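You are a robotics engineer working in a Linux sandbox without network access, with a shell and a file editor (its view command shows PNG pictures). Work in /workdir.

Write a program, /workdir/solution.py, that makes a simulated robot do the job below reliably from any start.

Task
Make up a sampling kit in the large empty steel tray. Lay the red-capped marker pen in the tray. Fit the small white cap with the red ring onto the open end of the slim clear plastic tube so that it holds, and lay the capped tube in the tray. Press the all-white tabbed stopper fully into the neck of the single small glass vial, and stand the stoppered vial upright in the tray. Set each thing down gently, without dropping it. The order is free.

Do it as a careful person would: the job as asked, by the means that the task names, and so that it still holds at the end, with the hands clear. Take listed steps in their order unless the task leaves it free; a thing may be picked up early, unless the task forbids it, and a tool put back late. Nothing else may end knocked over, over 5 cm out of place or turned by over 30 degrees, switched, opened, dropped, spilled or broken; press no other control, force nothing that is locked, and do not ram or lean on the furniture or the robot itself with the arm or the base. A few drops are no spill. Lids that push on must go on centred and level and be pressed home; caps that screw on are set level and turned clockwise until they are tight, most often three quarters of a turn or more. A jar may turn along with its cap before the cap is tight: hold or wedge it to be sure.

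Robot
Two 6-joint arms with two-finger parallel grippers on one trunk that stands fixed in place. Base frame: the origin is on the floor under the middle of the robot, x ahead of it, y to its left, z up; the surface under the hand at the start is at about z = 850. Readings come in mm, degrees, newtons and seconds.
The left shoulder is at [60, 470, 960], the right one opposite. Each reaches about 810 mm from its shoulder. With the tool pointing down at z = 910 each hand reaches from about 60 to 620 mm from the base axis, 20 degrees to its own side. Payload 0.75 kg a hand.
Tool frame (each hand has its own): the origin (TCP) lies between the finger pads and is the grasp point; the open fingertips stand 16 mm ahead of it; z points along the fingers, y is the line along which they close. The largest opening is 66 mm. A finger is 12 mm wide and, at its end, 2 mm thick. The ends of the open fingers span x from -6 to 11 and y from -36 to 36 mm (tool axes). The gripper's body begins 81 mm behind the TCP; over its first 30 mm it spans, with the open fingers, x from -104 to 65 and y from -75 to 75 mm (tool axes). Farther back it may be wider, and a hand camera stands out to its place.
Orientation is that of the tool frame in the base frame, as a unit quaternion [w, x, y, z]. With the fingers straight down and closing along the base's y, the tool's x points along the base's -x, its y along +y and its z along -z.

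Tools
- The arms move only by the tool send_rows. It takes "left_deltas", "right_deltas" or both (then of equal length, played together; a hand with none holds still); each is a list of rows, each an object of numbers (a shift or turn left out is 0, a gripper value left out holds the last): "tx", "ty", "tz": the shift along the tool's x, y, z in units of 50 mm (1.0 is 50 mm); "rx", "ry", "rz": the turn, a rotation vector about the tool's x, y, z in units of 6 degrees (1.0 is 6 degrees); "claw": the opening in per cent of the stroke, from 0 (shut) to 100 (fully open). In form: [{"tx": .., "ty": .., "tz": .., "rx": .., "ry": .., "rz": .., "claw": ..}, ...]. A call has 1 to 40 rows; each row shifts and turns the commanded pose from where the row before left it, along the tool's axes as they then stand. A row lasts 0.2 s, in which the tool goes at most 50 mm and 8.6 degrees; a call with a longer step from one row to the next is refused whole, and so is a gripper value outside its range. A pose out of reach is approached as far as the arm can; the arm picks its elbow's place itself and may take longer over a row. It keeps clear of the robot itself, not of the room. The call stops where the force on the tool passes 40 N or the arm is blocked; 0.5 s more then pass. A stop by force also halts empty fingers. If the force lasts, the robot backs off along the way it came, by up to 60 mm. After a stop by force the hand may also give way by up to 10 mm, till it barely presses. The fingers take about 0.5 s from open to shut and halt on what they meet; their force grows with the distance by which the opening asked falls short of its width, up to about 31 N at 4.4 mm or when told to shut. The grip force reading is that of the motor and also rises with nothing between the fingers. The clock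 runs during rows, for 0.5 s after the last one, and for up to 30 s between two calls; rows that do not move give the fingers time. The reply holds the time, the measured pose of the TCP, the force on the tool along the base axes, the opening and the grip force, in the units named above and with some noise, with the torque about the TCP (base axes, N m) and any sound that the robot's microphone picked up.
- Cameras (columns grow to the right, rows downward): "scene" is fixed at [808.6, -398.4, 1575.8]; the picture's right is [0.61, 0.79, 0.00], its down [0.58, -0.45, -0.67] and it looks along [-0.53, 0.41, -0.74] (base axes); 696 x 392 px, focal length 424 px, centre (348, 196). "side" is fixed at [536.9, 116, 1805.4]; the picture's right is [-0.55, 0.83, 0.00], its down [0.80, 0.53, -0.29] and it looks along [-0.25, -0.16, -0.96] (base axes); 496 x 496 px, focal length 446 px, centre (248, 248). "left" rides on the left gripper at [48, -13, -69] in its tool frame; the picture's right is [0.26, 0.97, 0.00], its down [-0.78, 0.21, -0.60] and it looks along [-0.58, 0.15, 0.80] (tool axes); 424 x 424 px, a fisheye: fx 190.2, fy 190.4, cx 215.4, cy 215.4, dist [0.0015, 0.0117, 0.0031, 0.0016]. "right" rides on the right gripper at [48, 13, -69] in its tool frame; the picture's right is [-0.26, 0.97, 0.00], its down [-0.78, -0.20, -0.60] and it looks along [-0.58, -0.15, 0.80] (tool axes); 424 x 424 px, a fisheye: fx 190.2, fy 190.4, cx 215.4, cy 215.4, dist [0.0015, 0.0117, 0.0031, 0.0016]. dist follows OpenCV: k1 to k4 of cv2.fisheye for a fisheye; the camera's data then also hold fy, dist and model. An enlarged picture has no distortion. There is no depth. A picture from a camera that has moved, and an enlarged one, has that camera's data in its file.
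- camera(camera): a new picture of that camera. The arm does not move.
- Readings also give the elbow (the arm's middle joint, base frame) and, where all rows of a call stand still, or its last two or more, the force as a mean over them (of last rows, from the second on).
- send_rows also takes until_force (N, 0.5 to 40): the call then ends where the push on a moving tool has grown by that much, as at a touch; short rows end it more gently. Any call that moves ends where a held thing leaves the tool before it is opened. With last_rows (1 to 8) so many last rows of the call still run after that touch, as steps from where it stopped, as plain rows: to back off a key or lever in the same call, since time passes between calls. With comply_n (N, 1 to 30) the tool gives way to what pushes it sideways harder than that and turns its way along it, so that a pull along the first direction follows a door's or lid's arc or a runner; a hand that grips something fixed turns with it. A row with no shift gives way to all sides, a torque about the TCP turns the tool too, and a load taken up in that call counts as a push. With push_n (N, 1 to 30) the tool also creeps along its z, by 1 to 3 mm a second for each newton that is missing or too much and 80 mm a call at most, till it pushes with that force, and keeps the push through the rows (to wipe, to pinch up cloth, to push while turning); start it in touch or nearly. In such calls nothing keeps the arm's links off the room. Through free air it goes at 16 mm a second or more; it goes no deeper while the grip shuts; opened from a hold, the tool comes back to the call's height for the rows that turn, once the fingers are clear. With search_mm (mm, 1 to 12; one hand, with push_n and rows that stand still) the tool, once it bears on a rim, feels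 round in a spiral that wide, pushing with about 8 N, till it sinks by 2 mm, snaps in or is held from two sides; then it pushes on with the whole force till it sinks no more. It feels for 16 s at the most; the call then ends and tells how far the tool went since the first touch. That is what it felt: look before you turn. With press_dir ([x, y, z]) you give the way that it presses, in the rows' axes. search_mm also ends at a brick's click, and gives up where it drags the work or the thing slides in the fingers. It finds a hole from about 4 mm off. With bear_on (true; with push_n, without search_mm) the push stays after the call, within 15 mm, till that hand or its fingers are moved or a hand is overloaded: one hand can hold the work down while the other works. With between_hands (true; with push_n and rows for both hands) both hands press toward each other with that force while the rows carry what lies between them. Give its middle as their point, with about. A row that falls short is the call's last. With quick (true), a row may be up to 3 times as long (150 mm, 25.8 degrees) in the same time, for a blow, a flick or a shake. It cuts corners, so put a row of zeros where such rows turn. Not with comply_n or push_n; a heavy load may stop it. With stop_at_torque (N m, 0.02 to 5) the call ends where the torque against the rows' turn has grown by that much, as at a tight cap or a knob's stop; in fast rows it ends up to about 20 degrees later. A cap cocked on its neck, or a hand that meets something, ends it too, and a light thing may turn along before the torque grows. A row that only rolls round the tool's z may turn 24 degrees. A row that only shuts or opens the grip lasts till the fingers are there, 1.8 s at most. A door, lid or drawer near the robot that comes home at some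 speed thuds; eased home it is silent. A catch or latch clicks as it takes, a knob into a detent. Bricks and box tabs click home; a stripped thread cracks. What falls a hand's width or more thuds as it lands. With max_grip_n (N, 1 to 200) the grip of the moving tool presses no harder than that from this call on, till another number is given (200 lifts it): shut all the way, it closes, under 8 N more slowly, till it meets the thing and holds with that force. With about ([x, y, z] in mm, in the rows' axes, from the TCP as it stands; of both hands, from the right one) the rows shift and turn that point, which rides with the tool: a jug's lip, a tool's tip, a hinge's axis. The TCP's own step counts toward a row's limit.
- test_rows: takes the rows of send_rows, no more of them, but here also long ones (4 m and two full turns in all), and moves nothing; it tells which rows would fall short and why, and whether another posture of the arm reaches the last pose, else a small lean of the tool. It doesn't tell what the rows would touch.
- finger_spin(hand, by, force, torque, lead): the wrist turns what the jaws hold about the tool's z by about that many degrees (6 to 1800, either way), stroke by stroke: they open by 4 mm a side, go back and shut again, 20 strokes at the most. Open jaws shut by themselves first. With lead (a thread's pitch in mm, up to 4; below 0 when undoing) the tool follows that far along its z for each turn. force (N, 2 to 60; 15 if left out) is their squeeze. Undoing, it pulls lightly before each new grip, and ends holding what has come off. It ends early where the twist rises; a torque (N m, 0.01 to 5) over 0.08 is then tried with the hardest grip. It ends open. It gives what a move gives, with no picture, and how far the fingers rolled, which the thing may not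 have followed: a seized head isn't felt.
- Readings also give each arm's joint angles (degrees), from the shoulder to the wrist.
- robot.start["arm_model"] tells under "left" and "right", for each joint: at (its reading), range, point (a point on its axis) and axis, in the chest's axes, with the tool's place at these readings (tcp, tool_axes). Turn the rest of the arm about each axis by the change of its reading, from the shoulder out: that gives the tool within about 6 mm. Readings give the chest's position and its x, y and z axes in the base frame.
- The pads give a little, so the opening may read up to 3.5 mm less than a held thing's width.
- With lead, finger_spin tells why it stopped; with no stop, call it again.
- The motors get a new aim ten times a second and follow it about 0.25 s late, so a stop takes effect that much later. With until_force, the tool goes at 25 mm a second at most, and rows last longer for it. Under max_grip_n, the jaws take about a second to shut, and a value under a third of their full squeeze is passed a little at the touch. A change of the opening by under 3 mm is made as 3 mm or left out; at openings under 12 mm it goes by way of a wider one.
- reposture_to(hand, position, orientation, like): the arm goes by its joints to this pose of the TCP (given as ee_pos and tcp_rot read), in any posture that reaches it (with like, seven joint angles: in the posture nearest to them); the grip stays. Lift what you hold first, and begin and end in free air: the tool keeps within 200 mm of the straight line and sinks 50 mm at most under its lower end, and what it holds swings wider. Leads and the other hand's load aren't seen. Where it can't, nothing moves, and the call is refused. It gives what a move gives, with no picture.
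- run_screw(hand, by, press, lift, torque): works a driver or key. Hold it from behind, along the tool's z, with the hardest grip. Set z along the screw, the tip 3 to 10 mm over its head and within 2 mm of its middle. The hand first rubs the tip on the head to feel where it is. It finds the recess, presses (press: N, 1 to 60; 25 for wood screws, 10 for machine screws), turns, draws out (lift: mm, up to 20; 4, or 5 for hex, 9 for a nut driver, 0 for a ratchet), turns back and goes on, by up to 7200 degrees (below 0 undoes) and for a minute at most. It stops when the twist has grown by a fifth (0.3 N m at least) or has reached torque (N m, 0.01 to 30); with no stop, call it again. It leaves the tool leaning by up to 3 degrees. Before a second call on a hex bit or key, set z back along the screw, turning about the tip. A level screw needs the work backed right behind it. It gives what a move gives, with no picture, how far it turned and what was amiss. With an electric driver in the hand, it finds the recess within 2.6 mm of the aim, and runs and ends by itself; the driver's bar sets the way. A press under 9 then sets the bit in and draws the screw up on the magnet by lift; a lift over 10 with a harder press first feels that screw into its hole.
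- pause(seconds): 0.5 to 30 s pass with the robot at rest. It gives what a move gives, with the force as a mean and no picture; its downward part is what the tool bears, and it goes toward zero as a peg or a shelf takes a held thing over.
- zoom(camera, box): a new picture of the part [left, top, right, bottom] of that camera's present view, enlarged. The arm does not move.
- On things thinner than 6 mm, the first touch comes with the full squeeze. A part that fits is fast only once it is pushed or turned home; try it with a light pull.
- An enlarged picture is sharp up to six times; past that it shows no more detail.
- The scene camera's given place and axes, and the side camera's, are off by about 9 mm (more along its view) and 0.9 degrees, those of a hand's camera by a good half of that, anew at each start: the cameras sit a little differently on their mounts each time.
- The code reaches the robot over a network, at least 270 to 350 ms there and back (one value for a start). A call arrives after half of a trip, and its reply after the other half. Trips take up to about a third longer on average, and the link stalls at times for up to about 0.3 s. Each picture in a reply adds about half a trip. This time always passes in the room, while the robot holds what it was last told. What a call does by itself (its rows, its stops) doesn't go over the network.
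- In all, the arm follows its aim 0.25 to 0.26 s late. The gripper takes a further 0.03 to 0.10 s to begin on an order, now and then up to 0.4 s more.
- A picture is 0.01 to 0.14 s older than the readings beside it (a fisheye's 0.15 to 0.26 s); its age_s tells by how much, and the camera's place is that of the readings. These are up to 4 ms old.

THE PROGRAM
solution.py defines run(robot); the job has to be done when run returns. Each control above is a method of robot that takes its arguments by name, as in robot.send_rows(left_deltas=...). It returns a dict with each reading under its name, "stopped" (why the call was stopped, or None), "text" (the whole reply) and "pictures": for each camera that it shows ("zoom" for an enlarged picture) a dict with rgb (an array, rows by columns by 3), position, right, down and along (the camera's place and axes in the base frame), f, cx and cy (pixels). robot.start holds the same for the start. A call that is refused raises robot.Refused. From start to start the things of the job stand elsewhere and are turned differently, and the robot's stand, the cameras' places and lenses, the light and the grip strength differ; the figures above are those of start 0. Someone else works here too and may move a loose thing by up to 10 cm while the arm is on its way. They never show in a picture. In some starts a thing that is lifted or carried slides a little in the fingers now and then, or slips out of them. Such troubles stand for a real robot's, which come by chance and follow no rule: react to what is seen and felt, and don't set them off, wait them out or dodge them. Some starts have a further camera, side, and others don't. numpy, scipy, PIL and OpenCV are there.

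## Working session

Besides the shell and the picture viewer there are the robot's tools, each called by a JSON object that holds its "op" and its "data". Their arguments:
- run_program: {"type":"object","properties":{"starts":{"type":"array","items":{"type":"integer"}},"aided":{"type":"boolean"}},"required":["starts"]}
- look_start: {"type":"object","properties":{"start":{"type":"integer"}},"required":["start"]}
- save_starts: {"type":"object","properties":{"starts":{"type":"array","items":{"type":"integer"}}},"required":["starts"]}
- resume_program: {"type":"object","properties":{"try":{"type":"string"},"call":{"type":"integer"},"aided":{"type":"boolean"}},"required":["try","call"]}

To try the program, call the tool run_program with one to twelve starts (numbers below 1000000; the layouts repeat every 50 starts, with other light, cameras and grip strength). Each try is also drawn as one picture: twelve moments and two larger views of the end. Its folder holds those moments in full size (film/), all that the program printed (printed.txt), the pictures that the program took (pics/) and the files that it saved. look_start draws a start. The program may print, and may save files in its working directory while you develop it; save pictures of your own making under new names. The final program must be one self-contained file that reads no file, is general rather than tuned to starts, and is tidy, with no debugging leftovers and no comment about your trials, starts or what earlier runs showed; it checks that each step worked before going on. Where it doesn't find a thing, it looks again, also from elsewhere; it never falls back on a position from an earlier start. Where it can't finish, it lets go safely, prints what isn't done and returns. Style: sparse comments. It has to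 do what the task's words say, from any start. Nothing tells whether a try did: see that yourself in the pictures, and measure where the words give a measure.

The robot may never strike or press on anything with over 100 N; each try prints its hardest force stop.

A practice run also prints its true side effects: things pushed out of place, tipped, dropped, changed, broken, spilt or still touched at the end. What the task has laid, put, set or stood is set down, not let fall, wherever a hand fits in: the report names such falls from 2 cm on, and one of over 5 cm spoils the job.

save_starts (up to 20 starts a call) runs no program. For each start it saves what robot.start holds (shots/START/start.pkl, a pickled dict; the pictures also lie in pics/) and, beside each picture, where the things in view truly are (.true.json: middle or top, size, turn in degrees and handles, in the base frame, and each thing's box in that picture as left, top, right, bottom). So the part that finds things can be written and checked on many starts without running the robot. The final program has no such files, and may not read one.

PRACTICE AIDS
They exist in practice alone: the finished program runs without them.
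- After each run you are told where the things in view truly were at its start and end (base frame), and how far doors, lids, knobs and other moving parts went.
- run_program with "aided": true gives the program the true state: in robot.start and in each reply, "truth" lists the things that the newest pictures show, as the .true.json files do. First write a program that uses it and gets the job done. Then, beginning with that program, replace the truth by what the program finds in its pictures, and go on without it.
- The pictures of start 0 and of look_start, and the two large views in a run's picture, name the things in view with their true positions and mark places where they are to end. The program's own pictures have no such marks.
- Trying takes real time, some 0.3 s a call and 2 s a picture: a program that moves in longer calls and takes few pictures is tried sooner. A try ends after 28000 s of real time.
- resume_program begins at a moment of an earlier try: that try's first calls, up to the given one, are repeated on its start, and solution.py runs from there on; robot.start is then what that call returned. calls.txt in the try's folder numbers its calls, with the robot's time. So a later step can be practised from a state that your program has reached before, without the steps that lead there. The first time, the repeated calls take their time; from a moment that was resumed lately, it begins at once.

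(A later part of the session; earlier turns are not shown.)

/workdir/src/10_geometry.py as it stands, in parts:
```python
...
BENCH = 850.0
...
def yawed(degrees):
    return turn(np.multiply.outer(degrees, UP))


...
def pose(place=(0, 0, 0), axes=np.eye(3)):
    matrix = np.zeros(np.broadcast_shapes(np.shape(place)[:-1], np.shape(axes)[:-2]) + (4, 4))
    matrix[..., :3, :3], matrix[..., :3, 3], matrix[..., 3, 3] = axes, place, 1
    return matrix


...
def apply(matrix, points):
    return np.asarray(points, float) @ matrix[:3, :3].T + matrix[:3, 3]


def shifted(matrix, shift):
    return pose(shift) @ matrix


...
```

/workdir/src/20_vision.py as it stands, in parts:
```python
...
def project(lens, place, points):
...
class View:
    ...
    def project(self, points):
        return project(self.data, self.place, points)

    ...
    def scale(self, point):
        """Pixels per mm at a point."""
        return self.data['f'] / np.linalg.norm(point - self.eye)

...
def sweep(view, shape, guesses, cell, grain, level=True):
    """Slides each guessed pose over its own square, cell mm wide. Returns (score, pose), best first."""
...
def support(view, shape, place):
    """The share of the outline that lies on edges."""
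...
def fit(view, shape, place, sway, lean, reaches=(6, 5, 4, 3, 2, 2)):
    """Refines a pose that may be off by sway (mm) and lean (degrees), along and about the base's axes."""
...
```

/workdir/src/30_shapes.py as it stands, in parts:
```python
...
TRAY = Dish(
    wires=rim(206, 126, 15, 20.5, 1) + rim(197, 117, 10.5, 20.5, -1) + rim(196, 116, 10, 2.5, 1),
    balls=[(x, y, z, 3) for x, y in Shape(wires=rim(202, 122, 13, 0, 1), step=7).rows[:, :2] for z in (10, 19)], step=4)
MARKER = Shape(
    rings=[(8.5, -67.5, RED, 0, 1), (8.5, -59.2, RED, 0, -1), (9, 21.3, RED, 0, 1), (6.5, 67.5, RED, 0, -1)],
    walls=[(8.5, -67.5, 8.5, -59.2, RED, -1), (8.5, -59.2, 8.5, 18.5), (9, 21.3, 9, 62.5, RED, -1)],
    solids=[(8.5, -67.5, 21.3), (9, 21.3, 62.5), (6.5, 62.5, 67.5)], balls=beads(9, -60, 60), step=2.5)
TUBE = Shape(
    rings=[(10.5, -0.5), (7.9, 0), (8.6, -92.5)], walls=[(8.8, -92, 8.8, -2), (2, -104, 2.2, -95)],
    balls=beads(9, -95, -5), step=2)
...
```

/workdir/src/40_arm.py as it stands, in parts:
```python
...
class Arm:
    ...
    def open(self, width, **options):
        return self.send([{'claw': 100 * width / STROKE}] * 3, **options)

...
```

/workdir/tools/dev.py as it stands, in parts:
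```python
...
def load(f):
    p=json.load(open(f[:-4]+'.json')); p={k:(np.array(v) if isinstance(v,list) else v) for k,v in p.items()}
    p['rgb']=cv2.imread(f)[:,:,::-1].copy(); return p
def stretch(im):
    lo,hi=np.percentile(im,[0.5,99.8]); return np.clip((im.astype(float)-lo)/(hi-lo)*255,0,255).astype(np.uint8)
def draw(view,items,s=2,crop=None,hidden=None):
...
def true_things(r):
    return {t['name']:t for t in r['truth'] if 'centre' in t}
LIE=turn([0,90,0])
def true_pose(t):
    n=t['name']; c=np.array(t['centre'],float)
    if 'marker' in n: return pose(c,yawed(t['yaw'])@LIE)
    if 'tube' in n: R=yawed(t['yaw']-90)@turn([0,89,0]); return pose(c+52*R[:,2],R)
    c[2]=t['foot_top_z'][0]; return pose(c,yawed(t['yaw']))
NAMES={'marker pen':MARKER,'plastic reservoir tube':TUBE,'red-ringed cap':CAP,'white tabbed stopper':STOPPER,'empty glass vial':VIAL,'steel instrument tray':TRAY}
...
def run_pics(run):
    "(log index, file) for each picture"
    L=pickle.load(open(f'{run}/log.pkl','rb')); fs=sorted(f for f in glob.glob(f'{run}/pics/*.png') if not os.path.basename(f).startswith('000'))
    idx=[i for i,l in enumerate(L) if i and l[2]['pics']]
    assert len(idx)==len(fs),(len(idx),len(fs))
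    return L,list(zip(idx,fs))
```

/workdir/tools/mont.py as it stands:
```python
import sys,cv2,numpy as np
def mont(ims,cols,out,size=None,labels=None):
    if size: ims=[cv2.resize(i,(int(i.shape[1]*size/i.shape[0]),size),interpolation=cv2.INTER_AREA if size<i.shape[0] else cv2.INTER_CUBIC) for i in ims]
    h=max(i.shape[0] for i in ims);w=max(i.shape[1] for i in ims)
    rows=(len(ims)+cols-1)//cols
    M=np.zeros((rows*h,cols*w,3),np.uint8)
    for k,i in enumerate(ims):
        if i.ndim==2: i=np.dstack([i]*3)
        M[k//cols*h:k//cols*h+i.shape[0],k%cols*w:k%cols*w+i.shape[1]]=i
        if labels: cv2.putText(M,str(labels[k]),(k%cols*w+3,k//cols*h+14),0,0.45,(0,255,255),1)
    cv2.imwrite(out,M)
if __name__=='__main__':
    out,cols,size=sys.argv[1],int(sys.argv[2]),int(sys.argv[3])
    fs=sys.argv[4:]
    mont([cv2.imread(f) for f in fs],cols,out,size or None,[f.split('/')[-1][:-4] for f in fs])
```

```bash
cd /workdir && cat > tools/s1.py <<'EOF'
from dev import *
def rests(shape):
    if shape is TRAY: return [pose([0,0,BENCH],yawed(a)) for a in range(0,180,4)]
    if shape is MARKER: return [pose([0,0,BENCH+9],yawed(a)@LIE) for a in range(0,360,6)]
    if shape is TUBE: return [pose([0,0,BENCH+9.5],yawed(a)@LIE)@pose([0,0,52]) for a in range(0,360,6)]
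    return [pose([0,0,BENCH])]
ims=[]
for run in sys.argv[1:]:
    L,P=run_pics(run); T=true_things(L[0][2])
    V=[View(load(f)) for i,f in P if L[i][3]==('survey',) and L[i][0]=='zoom' and L[i][1]['camera']=='scene']
    print(run,len(V),round(V[0].scale(np.array([400,0,850])),2))
    for n,shape in NAMES.items():
        t0=time.time(); tp=true_pose(T[n]); C=[]
        cell=100 if len(rests(shape))>1 else 50
        G=np.array([shifted(r,[x,y,0]) for x in np.arange(180+cell/2,640,cell) for y in np.arange(-350+cell/2,351,cell) for r in rests(shape)])
        for v in V:
            C+=[(s,p,v) for s,p in sweep(v,shape,G,cell,2.5 if len(rests(shape))>1 else 1)[:30]]
        C.sort(key=lambda c:-c[0]); K=[]
        for s,p,v in C:
            if all(np.linalg.norm(apply(p,shape.middle)-apply(k[1],shape.middle))>25 for k in K): K.append((s,p,v))
            if len(K)==5: break
        F=[fit(v,shape,p,[5,5,2],[.3,.3,4],(3,2,2)) for s,p,v in K]
        print('  %-24s'%n,' '.join('%.2f/%.2f%s'%(k[0],support(k[2],shape,f),'*' if np.linalg.norm(apply(f,shape.middle)-apply(tp,shape.middle))<30 else ' ') for k,f in zip(K,F)),(apply(F[0],shape.middle)-apply(tp,shape.middle)).round(),round(time.time()-t0,1))
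        ims.append(draw(K[0][2],[(shape,F[0])],3,0.6))
mont(ims,6,'v/a.png',250)
EOF
python3 tools/s1.py runs/011_start*
```

```text
runs/011_start0 6 1.38
  marker pen               0.36/0.80* 0.24/0.58  0.22/0.29  0.19/0.32  0.16/0.31  [ 9. 21.  0.] 5.3
  plastic reservoir tube   0.36/0.54  0.34/0.81  0.30/0.60  0.30/0.47  0.29/0.47  [117. -29.   1.] 2.7
  red-ringed cap           0.38/0.79* 0.25/0.31  0.21/0.42  0.11/0.19* 0.11/0.41  [ 5. 17. -0.] 2.6
  white tabbed stopper     0.51/0.85* 0.37/0.59  0.32/0.66  0.18/0.37  0.13/0.44  [ 3. 13. -0.] 0.4
  empty glass vial         0.47/0.84* 0.24/0.34  0.19/0.35  0.17/0.39  0.15/0.29  [ 4. 12. -0.] 0.5
  steel instrument tray    0.33/0.50* 0.23/0.19* 0.21/0.33  0.20/0.17  0.20/0.14  [ 5. 21. -3.] 2.4
runs/011_start16 9 1.61
  marker pen               0.45/0.77* 0.28/0.60* 0.23/0.26  0.22/0.35  0.22/0.27  [15. -5.  0.] 7.6
  plastic reservoir tube   0.42/0.73  0.37/0.65  0.35/0.52  0.30/0.51  0.29/0.41  [112. 111.   0.] 3.9
  red-ringed cap           0.48/0.77* 0.25/0.46  0.16/0.35  0.16/0.33  0.15/0.19  [18. -2. -1.] 3.3
  white tabbed stopper     0.50/0.73* 0.47/0.53  0.25/0.60  0.22/0.33  0.20/0.49  [18. -1. -0.] 0.4
  empty glass vial         0.43/0.70* 0.23/0.32  0.20/0.36  0.18/0.28  0.17/0.42  [18. -0. -1.] 0.4
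  steel instrument tray    0.35/0.67* 0.21/0.20  0.19/0.21  0.16/0.12  0.16/0.28  [17. -3. -1.] 3.3
runs/011_start2 4 1.43
  marker pen               0.35/0.72  0.24/0.59  0.18/0.35  0.18/0.34  0.18/0.33  [ 27. -15.  -1.] 3.6
  plastic reservoir tube   0.39/0.61  0.35/0.46  0.34/0.51  0.32/0.51  0.32/0.53  [ 98. 127.  -0.] 2.0
  red-ringed cap           0.36/0.72* 0.28/0.46  0.18/0.31  0.17/0.26  0.13/0.30  [26. -8. -0.] 1.6
  white tabbed stopper     0.45/0.77* 0.27/0.62  0.25/0.50  0.20/0.33  0.18/0.40  [26. -7. -0.] 0.5
  empty glass vial         0.46/0.72* 0.18/0.37  0.17/0.33  0.17/0.34  0.14/0.31  [19. -8. -0.] 0.3
  steel instrument tray    0.33/0.25* 0.21/0.31  0.18/0.22  0.16/0.12  0.15/0.09  [16. -9.  0.] 1.5
runs/011_start21 6 1.7
  marker pen               0.32/0.56* 0.25/0.51  0.23/0.23  0.23/0.22  0.22/0.21  [ 8. -5. -0.] 4.8
  plastic reservoir tube   0.39/0.42  0.36/0.42  0.30/0.39  0.29/0.65  0.28/0.40  [ 143. -130.    0.] 2.5
  red-ringed cap           0.47/0.77* 0.19/0.41  0.14/0.29  0.14/0.33  0.12/0.31  [ 1. -5. -0.] 1.9
  white tabbed stopper     0.45/0.58  0.45/0.80* 0.25/0.68  0.19/0.45  0.19/0.38  [ 3. 40. -0.] 0.2
  empty glass vial         0.43/0.80* 0.20/0.36  0.20/0.28  0.19/0.36  0.16/0.39  [-2. -8. -0.] 0.2
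  steel instrument tray    0.25/0.20* 0.22/0.26* 0.19/0.34  0.19/0.05  0.14/0.25  [ -6. -20.   0.] 2.0
runs/011_start4 4 1.29
  marker pen               0.43/0.85* 0.24/0.31  0.23/0.30  0.23/0.31  0.23/0.37  [-19.  -1.  -0.] 4.1
  plastic reservoir tube   0.38/0.62  0.36/0.63  0.36/0.64  0.32/0.69  0.30/0.49  [ 205. -108.    0.] 2.4
  red-ringed cap           0.40/0.83* 0.16/0.37  0.15/0.33  0.13/0.35  0.12/0.34  [-19.  -2.  -0.] 1.9
  white tabbed stopper     0.39/0.82* 0.29/0.64  0.16/0.59  0.16/0.43  0.14/0.52  [-20.  -2.  -0.] 0.3
  empty glass vial         0.22/0.72* 0.20/0.34  0.17/0.48  0.15/0.57* 0.11/0.37  [-18.  -0.  -0.] 0.4
  steel instrument tray    0.30/0.27* 0.21/0.30  0.21/0.40  0.20/0.23  0.14/0.32  [-20.   7.   0.] 2.1
runs/011_start7 6 1.9
  marker pen               0.42/0.70* 0.22/0.46  0.20/0.24  0.20/0.40  0.20/0.36  [ 13. -18.  -0.] 4.3
  plastic reservoir tube   0.38/0.57  0.35/0.48  0.32/0.46  0.31/0.51  0.29/0.40  [-35. 135.  -0.] 2.0
  red-ringed cap           0.45/0.70* 0.19/0.44  0.17/0.41  0.16/0.30  0.13/0.24  [ 11. -10.  -0.] 1.9
  white tabbed stopper     0.48/0.71* 0.44/0.56  0.29/0.67  0.21/0.47  0.19/0.39  [10. -4. -0.] 0.2
  empty glass vial         0.49/0.75* 0.21/0.36  0.16/0.23  0.16/0.34  0.16/0.26  [ 6. -5. -1.] 0.2
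  steel instrument tray    0.25/0.23* 0.21/0.15  0.17/0.12  0.14/0.11  0.12/0.16  [ 3. -4. -1.] 1.9
```

View /workdir/v/a.png

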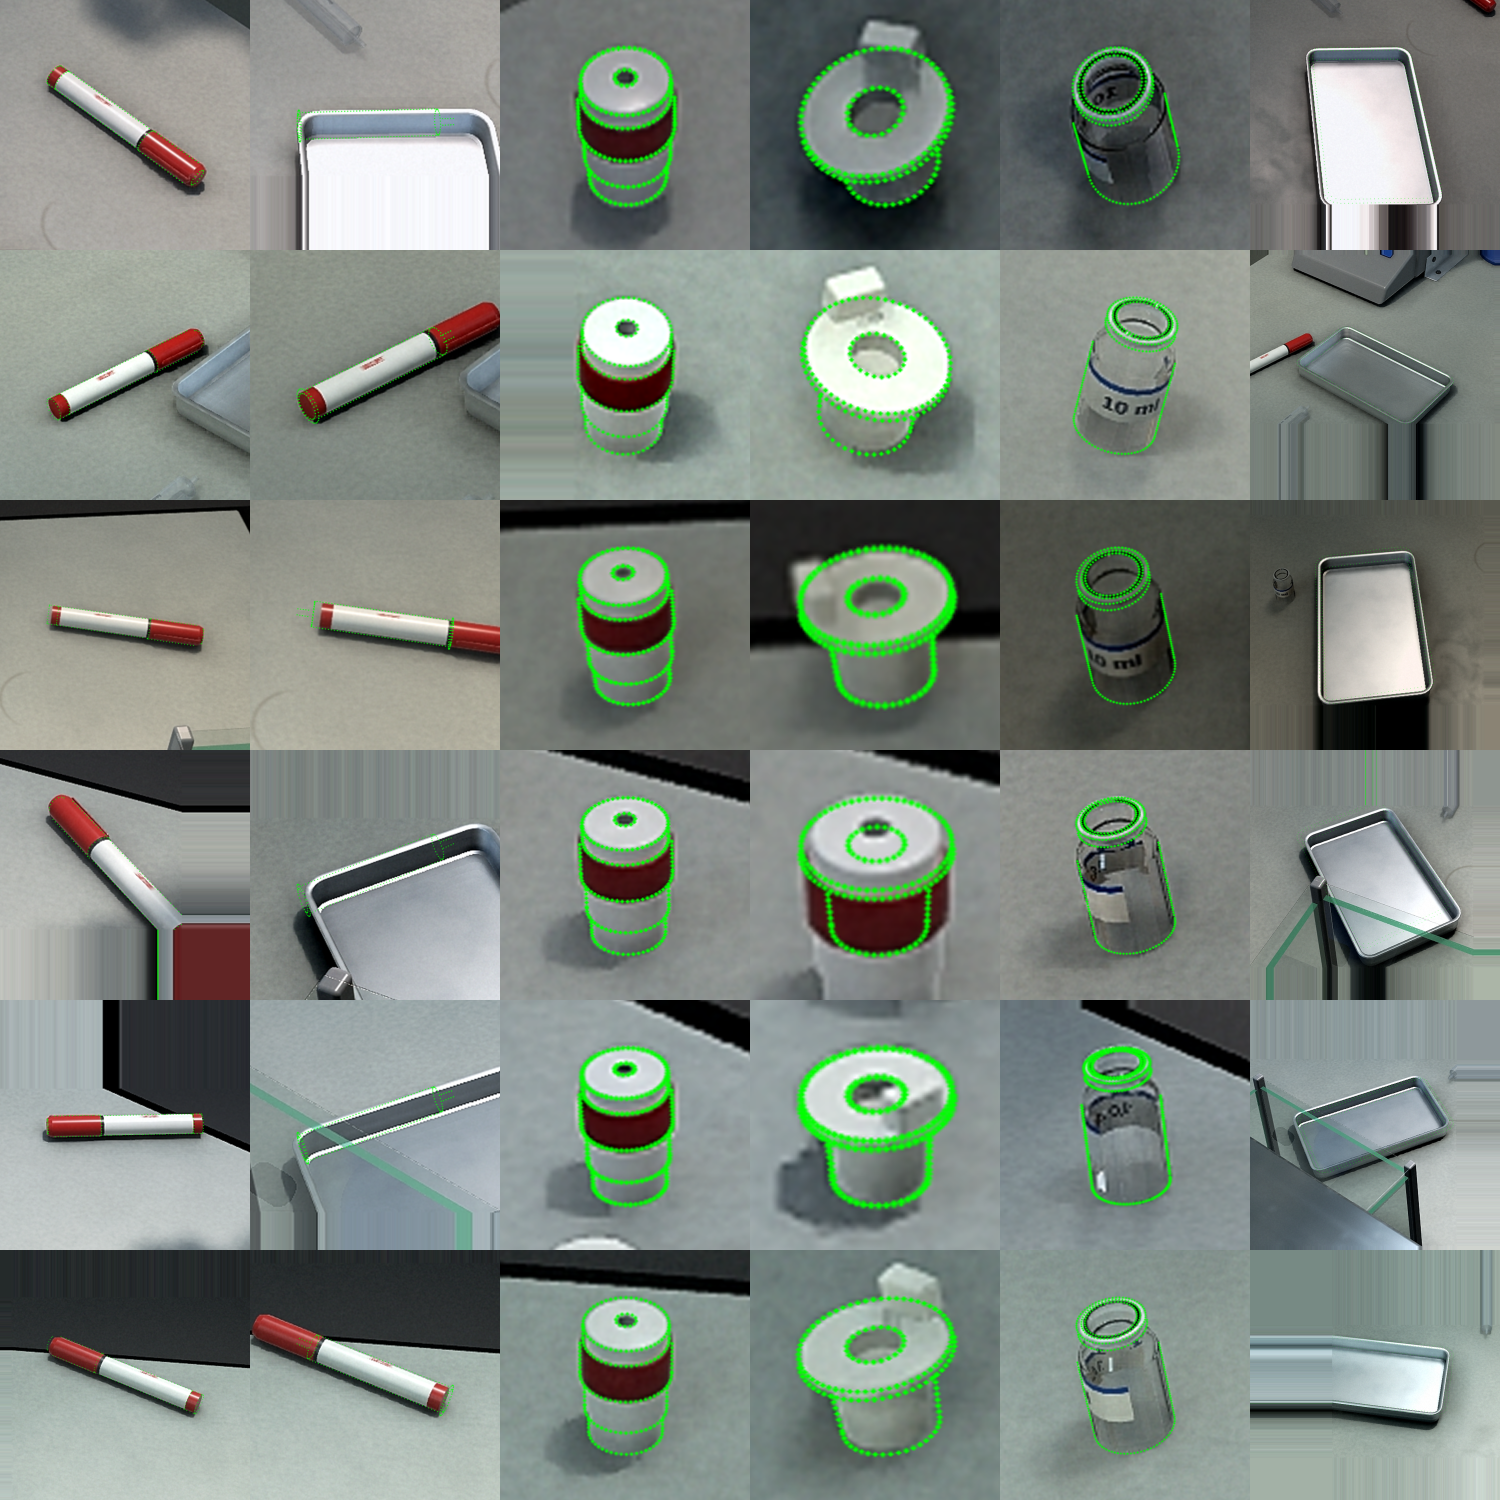

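```bash
cd /workdir && python3 - <<'EOF'
import sys; sys.path.insert(0,'/workdir/tools')
from dev import *
ims=[]
for run in sorted(glob.glob('runs/011_start*')):
    L,P=run_pics(run); T=true_things(L[0][2]); c=np.array(T['plastic reservoir tube']['centre'],float)
    V=[View(load(f)) for i,f in P if L[i][3]==('survey',) and L[i][0]=='zoom' and L[i][1]['camera']=='scene']
    v=min(V,key=lambda v:abs((v.project(c)-v.size/2)/v.size).max()); p=v.project(c)
    ims.append(stretch(cv2.getRectSubPix(v.data['rgb'][:,:,::-1].copy(),(240,240),tuple(map(float,p)))))
for run in ('runs/003_start1','runs/005_start0','runs/005_start11','runs/006_start13'):
    for f in sorted(glob.glob(run+'/pics/*zoom*.png')):
        j=f[:-4]+'.true.json'
        if os.path.exists(j):
            for t in json.load(open(j))['things']:
                if 'tube' in t['name'] and t['box'][2]-t['box'][0]>100: print(f,t['box'])
mont(ims,3,'v/a.png',500)
EOF
ls runs/005_start0/pics | tail -30; ls runs/006_start13/pics | wc -l
```

```text
185_scene.json
185_scene.png
188_right.json
188_right.png
189_zoom.json
189_zoom.png
191_scene.json
191_scene.png
194_right.json
194_right.png
195_zoom.json
195_zoom.png
198_scene.json
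198_scene.png
201_left.json
201_left.png
202_zoom.json
202_zoom.png
204_scene.json
204_scene.png
207_left.json
207_left.png
208_zoom.json
208_zoom.png
210_scene.json
210_scene.png
213_left.json
213_left.png
214_zoom.json
214_zoom.png
40
```

View /workdir/v/a.png

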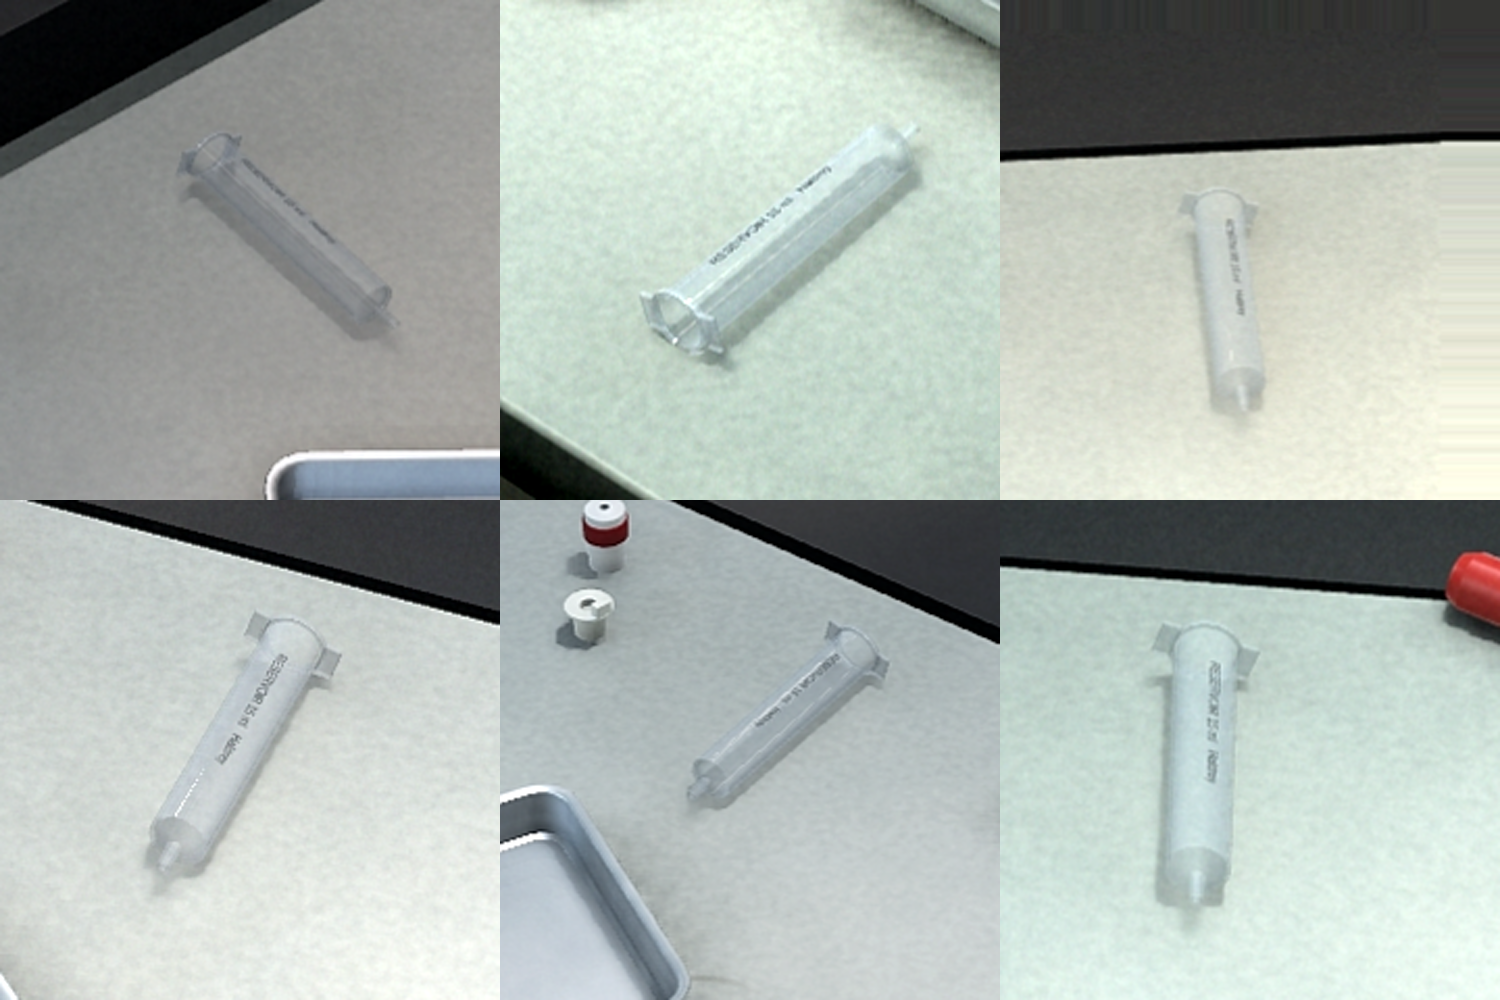

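```bash
cd /workdir && ls -la . src tools exp && wc -l src/*
```

```text
.:
total 80
drwxr-xr-x 10 agent agent  4096 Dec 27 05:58 .
drwxr-xr-x 22 root  root   4096 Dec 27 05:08 ..
drwxr-xr-x  2 agent agent  4096 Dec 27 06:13 exp
drwxr-xr-x  2 agent agent  4096 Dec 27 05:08 pics
drwxr-xr-x 26 agent agent  4096 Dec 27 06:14 runs
drwxr-xr-x 32 agent agent  4096 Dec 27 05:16 shots
-rw-r--r--  1 agent agent 33817 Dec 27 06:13 solution.py
drwxr-xr-x  2 agent agent  4096 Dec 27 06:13 src
drwxr-xr-x  3 agent agent  4096 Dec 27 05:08 start0
drwxr-xr-x  2 agent agent  4096 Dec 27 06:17 tools
drwxr-xr-x  2 agent agent  4096 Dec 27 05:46 v

exp:
total 24
drwxr-xr-x  2 agent agent 4096 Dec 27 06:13 .
drwxr-xr-x 10 agent agent 4096 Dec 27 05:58 ..
-rw-r--r--  1 agent agent  616 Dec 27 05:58 e1.py
-rw-r--r--  1 agent agent  974 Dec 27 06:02 e2.py
-rw-r--r--  1 agent agent 1485 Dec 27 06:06 e3.py
-rw-r--r--  1 agent agent 1554 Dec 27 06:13 e4.py

src:
total 52
drwxr-xr-x  2 agent agent  4096 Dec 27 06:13 .
drwxr-xr-x 10 agent agent  4096 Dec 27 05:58 ..
-rw-r--r--  1 agent agent  1454 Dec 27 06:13 10_geometry.py
-rw-r--r--  1 agent agent 12265 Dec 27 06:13 20_vision.py
-rw-r--r--  1 agent agent  4348 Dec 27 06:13 30_shapes.py
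-rw-r--r--  1 agent agent  8911 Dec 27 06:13 40_arm.py
-rw-r--r--  1 agent agent  4436 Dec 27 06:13 50_calibration.py

tools:
total 96
drwxr-xr-x  2 agent agent 4096 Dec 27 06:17 .
drwxr-xr-x 10 agent agent 4096 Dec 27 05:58 ..
-rw-r--r--  1 agent agent  776 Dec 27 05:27 an1.py
-rw-r--r--  1 agent agent 1421 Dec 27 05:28 an2.py
-rw-r--r--  1 agent agent 1301 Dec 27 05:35 an3.py
-rw-r--r--  1 agent agent 1257 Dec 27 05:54 an4.py
-rw-r--r--  1 agent agent  912 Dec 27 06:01 an5.py
-rw-r--r--  1 agent agent 1338 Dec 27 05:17 base.py
-rw-r--r--  1 agent agent  337 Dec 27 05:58 build.py
-rw-r--r--  1 agent agent 1214 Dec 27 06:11 c1.py
-rw-r--r--  1 agent agent 2162 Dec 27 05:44 dev.py
-rw-r--r--  1 agent agent  849 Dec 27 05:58 harness.py
-rw-r--r--  1 agent agent 1112 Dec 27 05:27 kin.py
-rw-r--r--  1 agent agent  554 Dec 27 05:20 logw.py
-rw-r--r--  1 agent agent 2448 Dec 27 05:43 m1.py
-rw-r--r--  1 agent agent 1119 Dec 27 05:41 m2.py
-rw-r--r--  1 agent agent 1666 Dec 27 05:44 m3.py
-rw-r--r--  1 agent agent 1109 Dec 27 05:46 m4.py
-rw-r--r--  1 agent agent 2948 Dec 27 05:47 m5.py
-rw-r--r--  1 agent agent 2951 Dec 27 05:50 m6.py
-rw-r--r--  1 agent agent 1389 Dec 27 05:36 meas.py
-rw-r--r--  1 agent agent  838 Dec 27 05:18 mont.py
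-rw-r--r--  1 agent agent 1613 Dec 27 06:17 s1.py
-rw-r--r--  1 agent agent  334 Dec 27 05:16 truth.py
   62 src/10_geometry.py
  235 src/20_vision.py
   82 src/30_shapes.py
  178 src/40_arm.py
   86 src/50_calibration.py
  643 total
```

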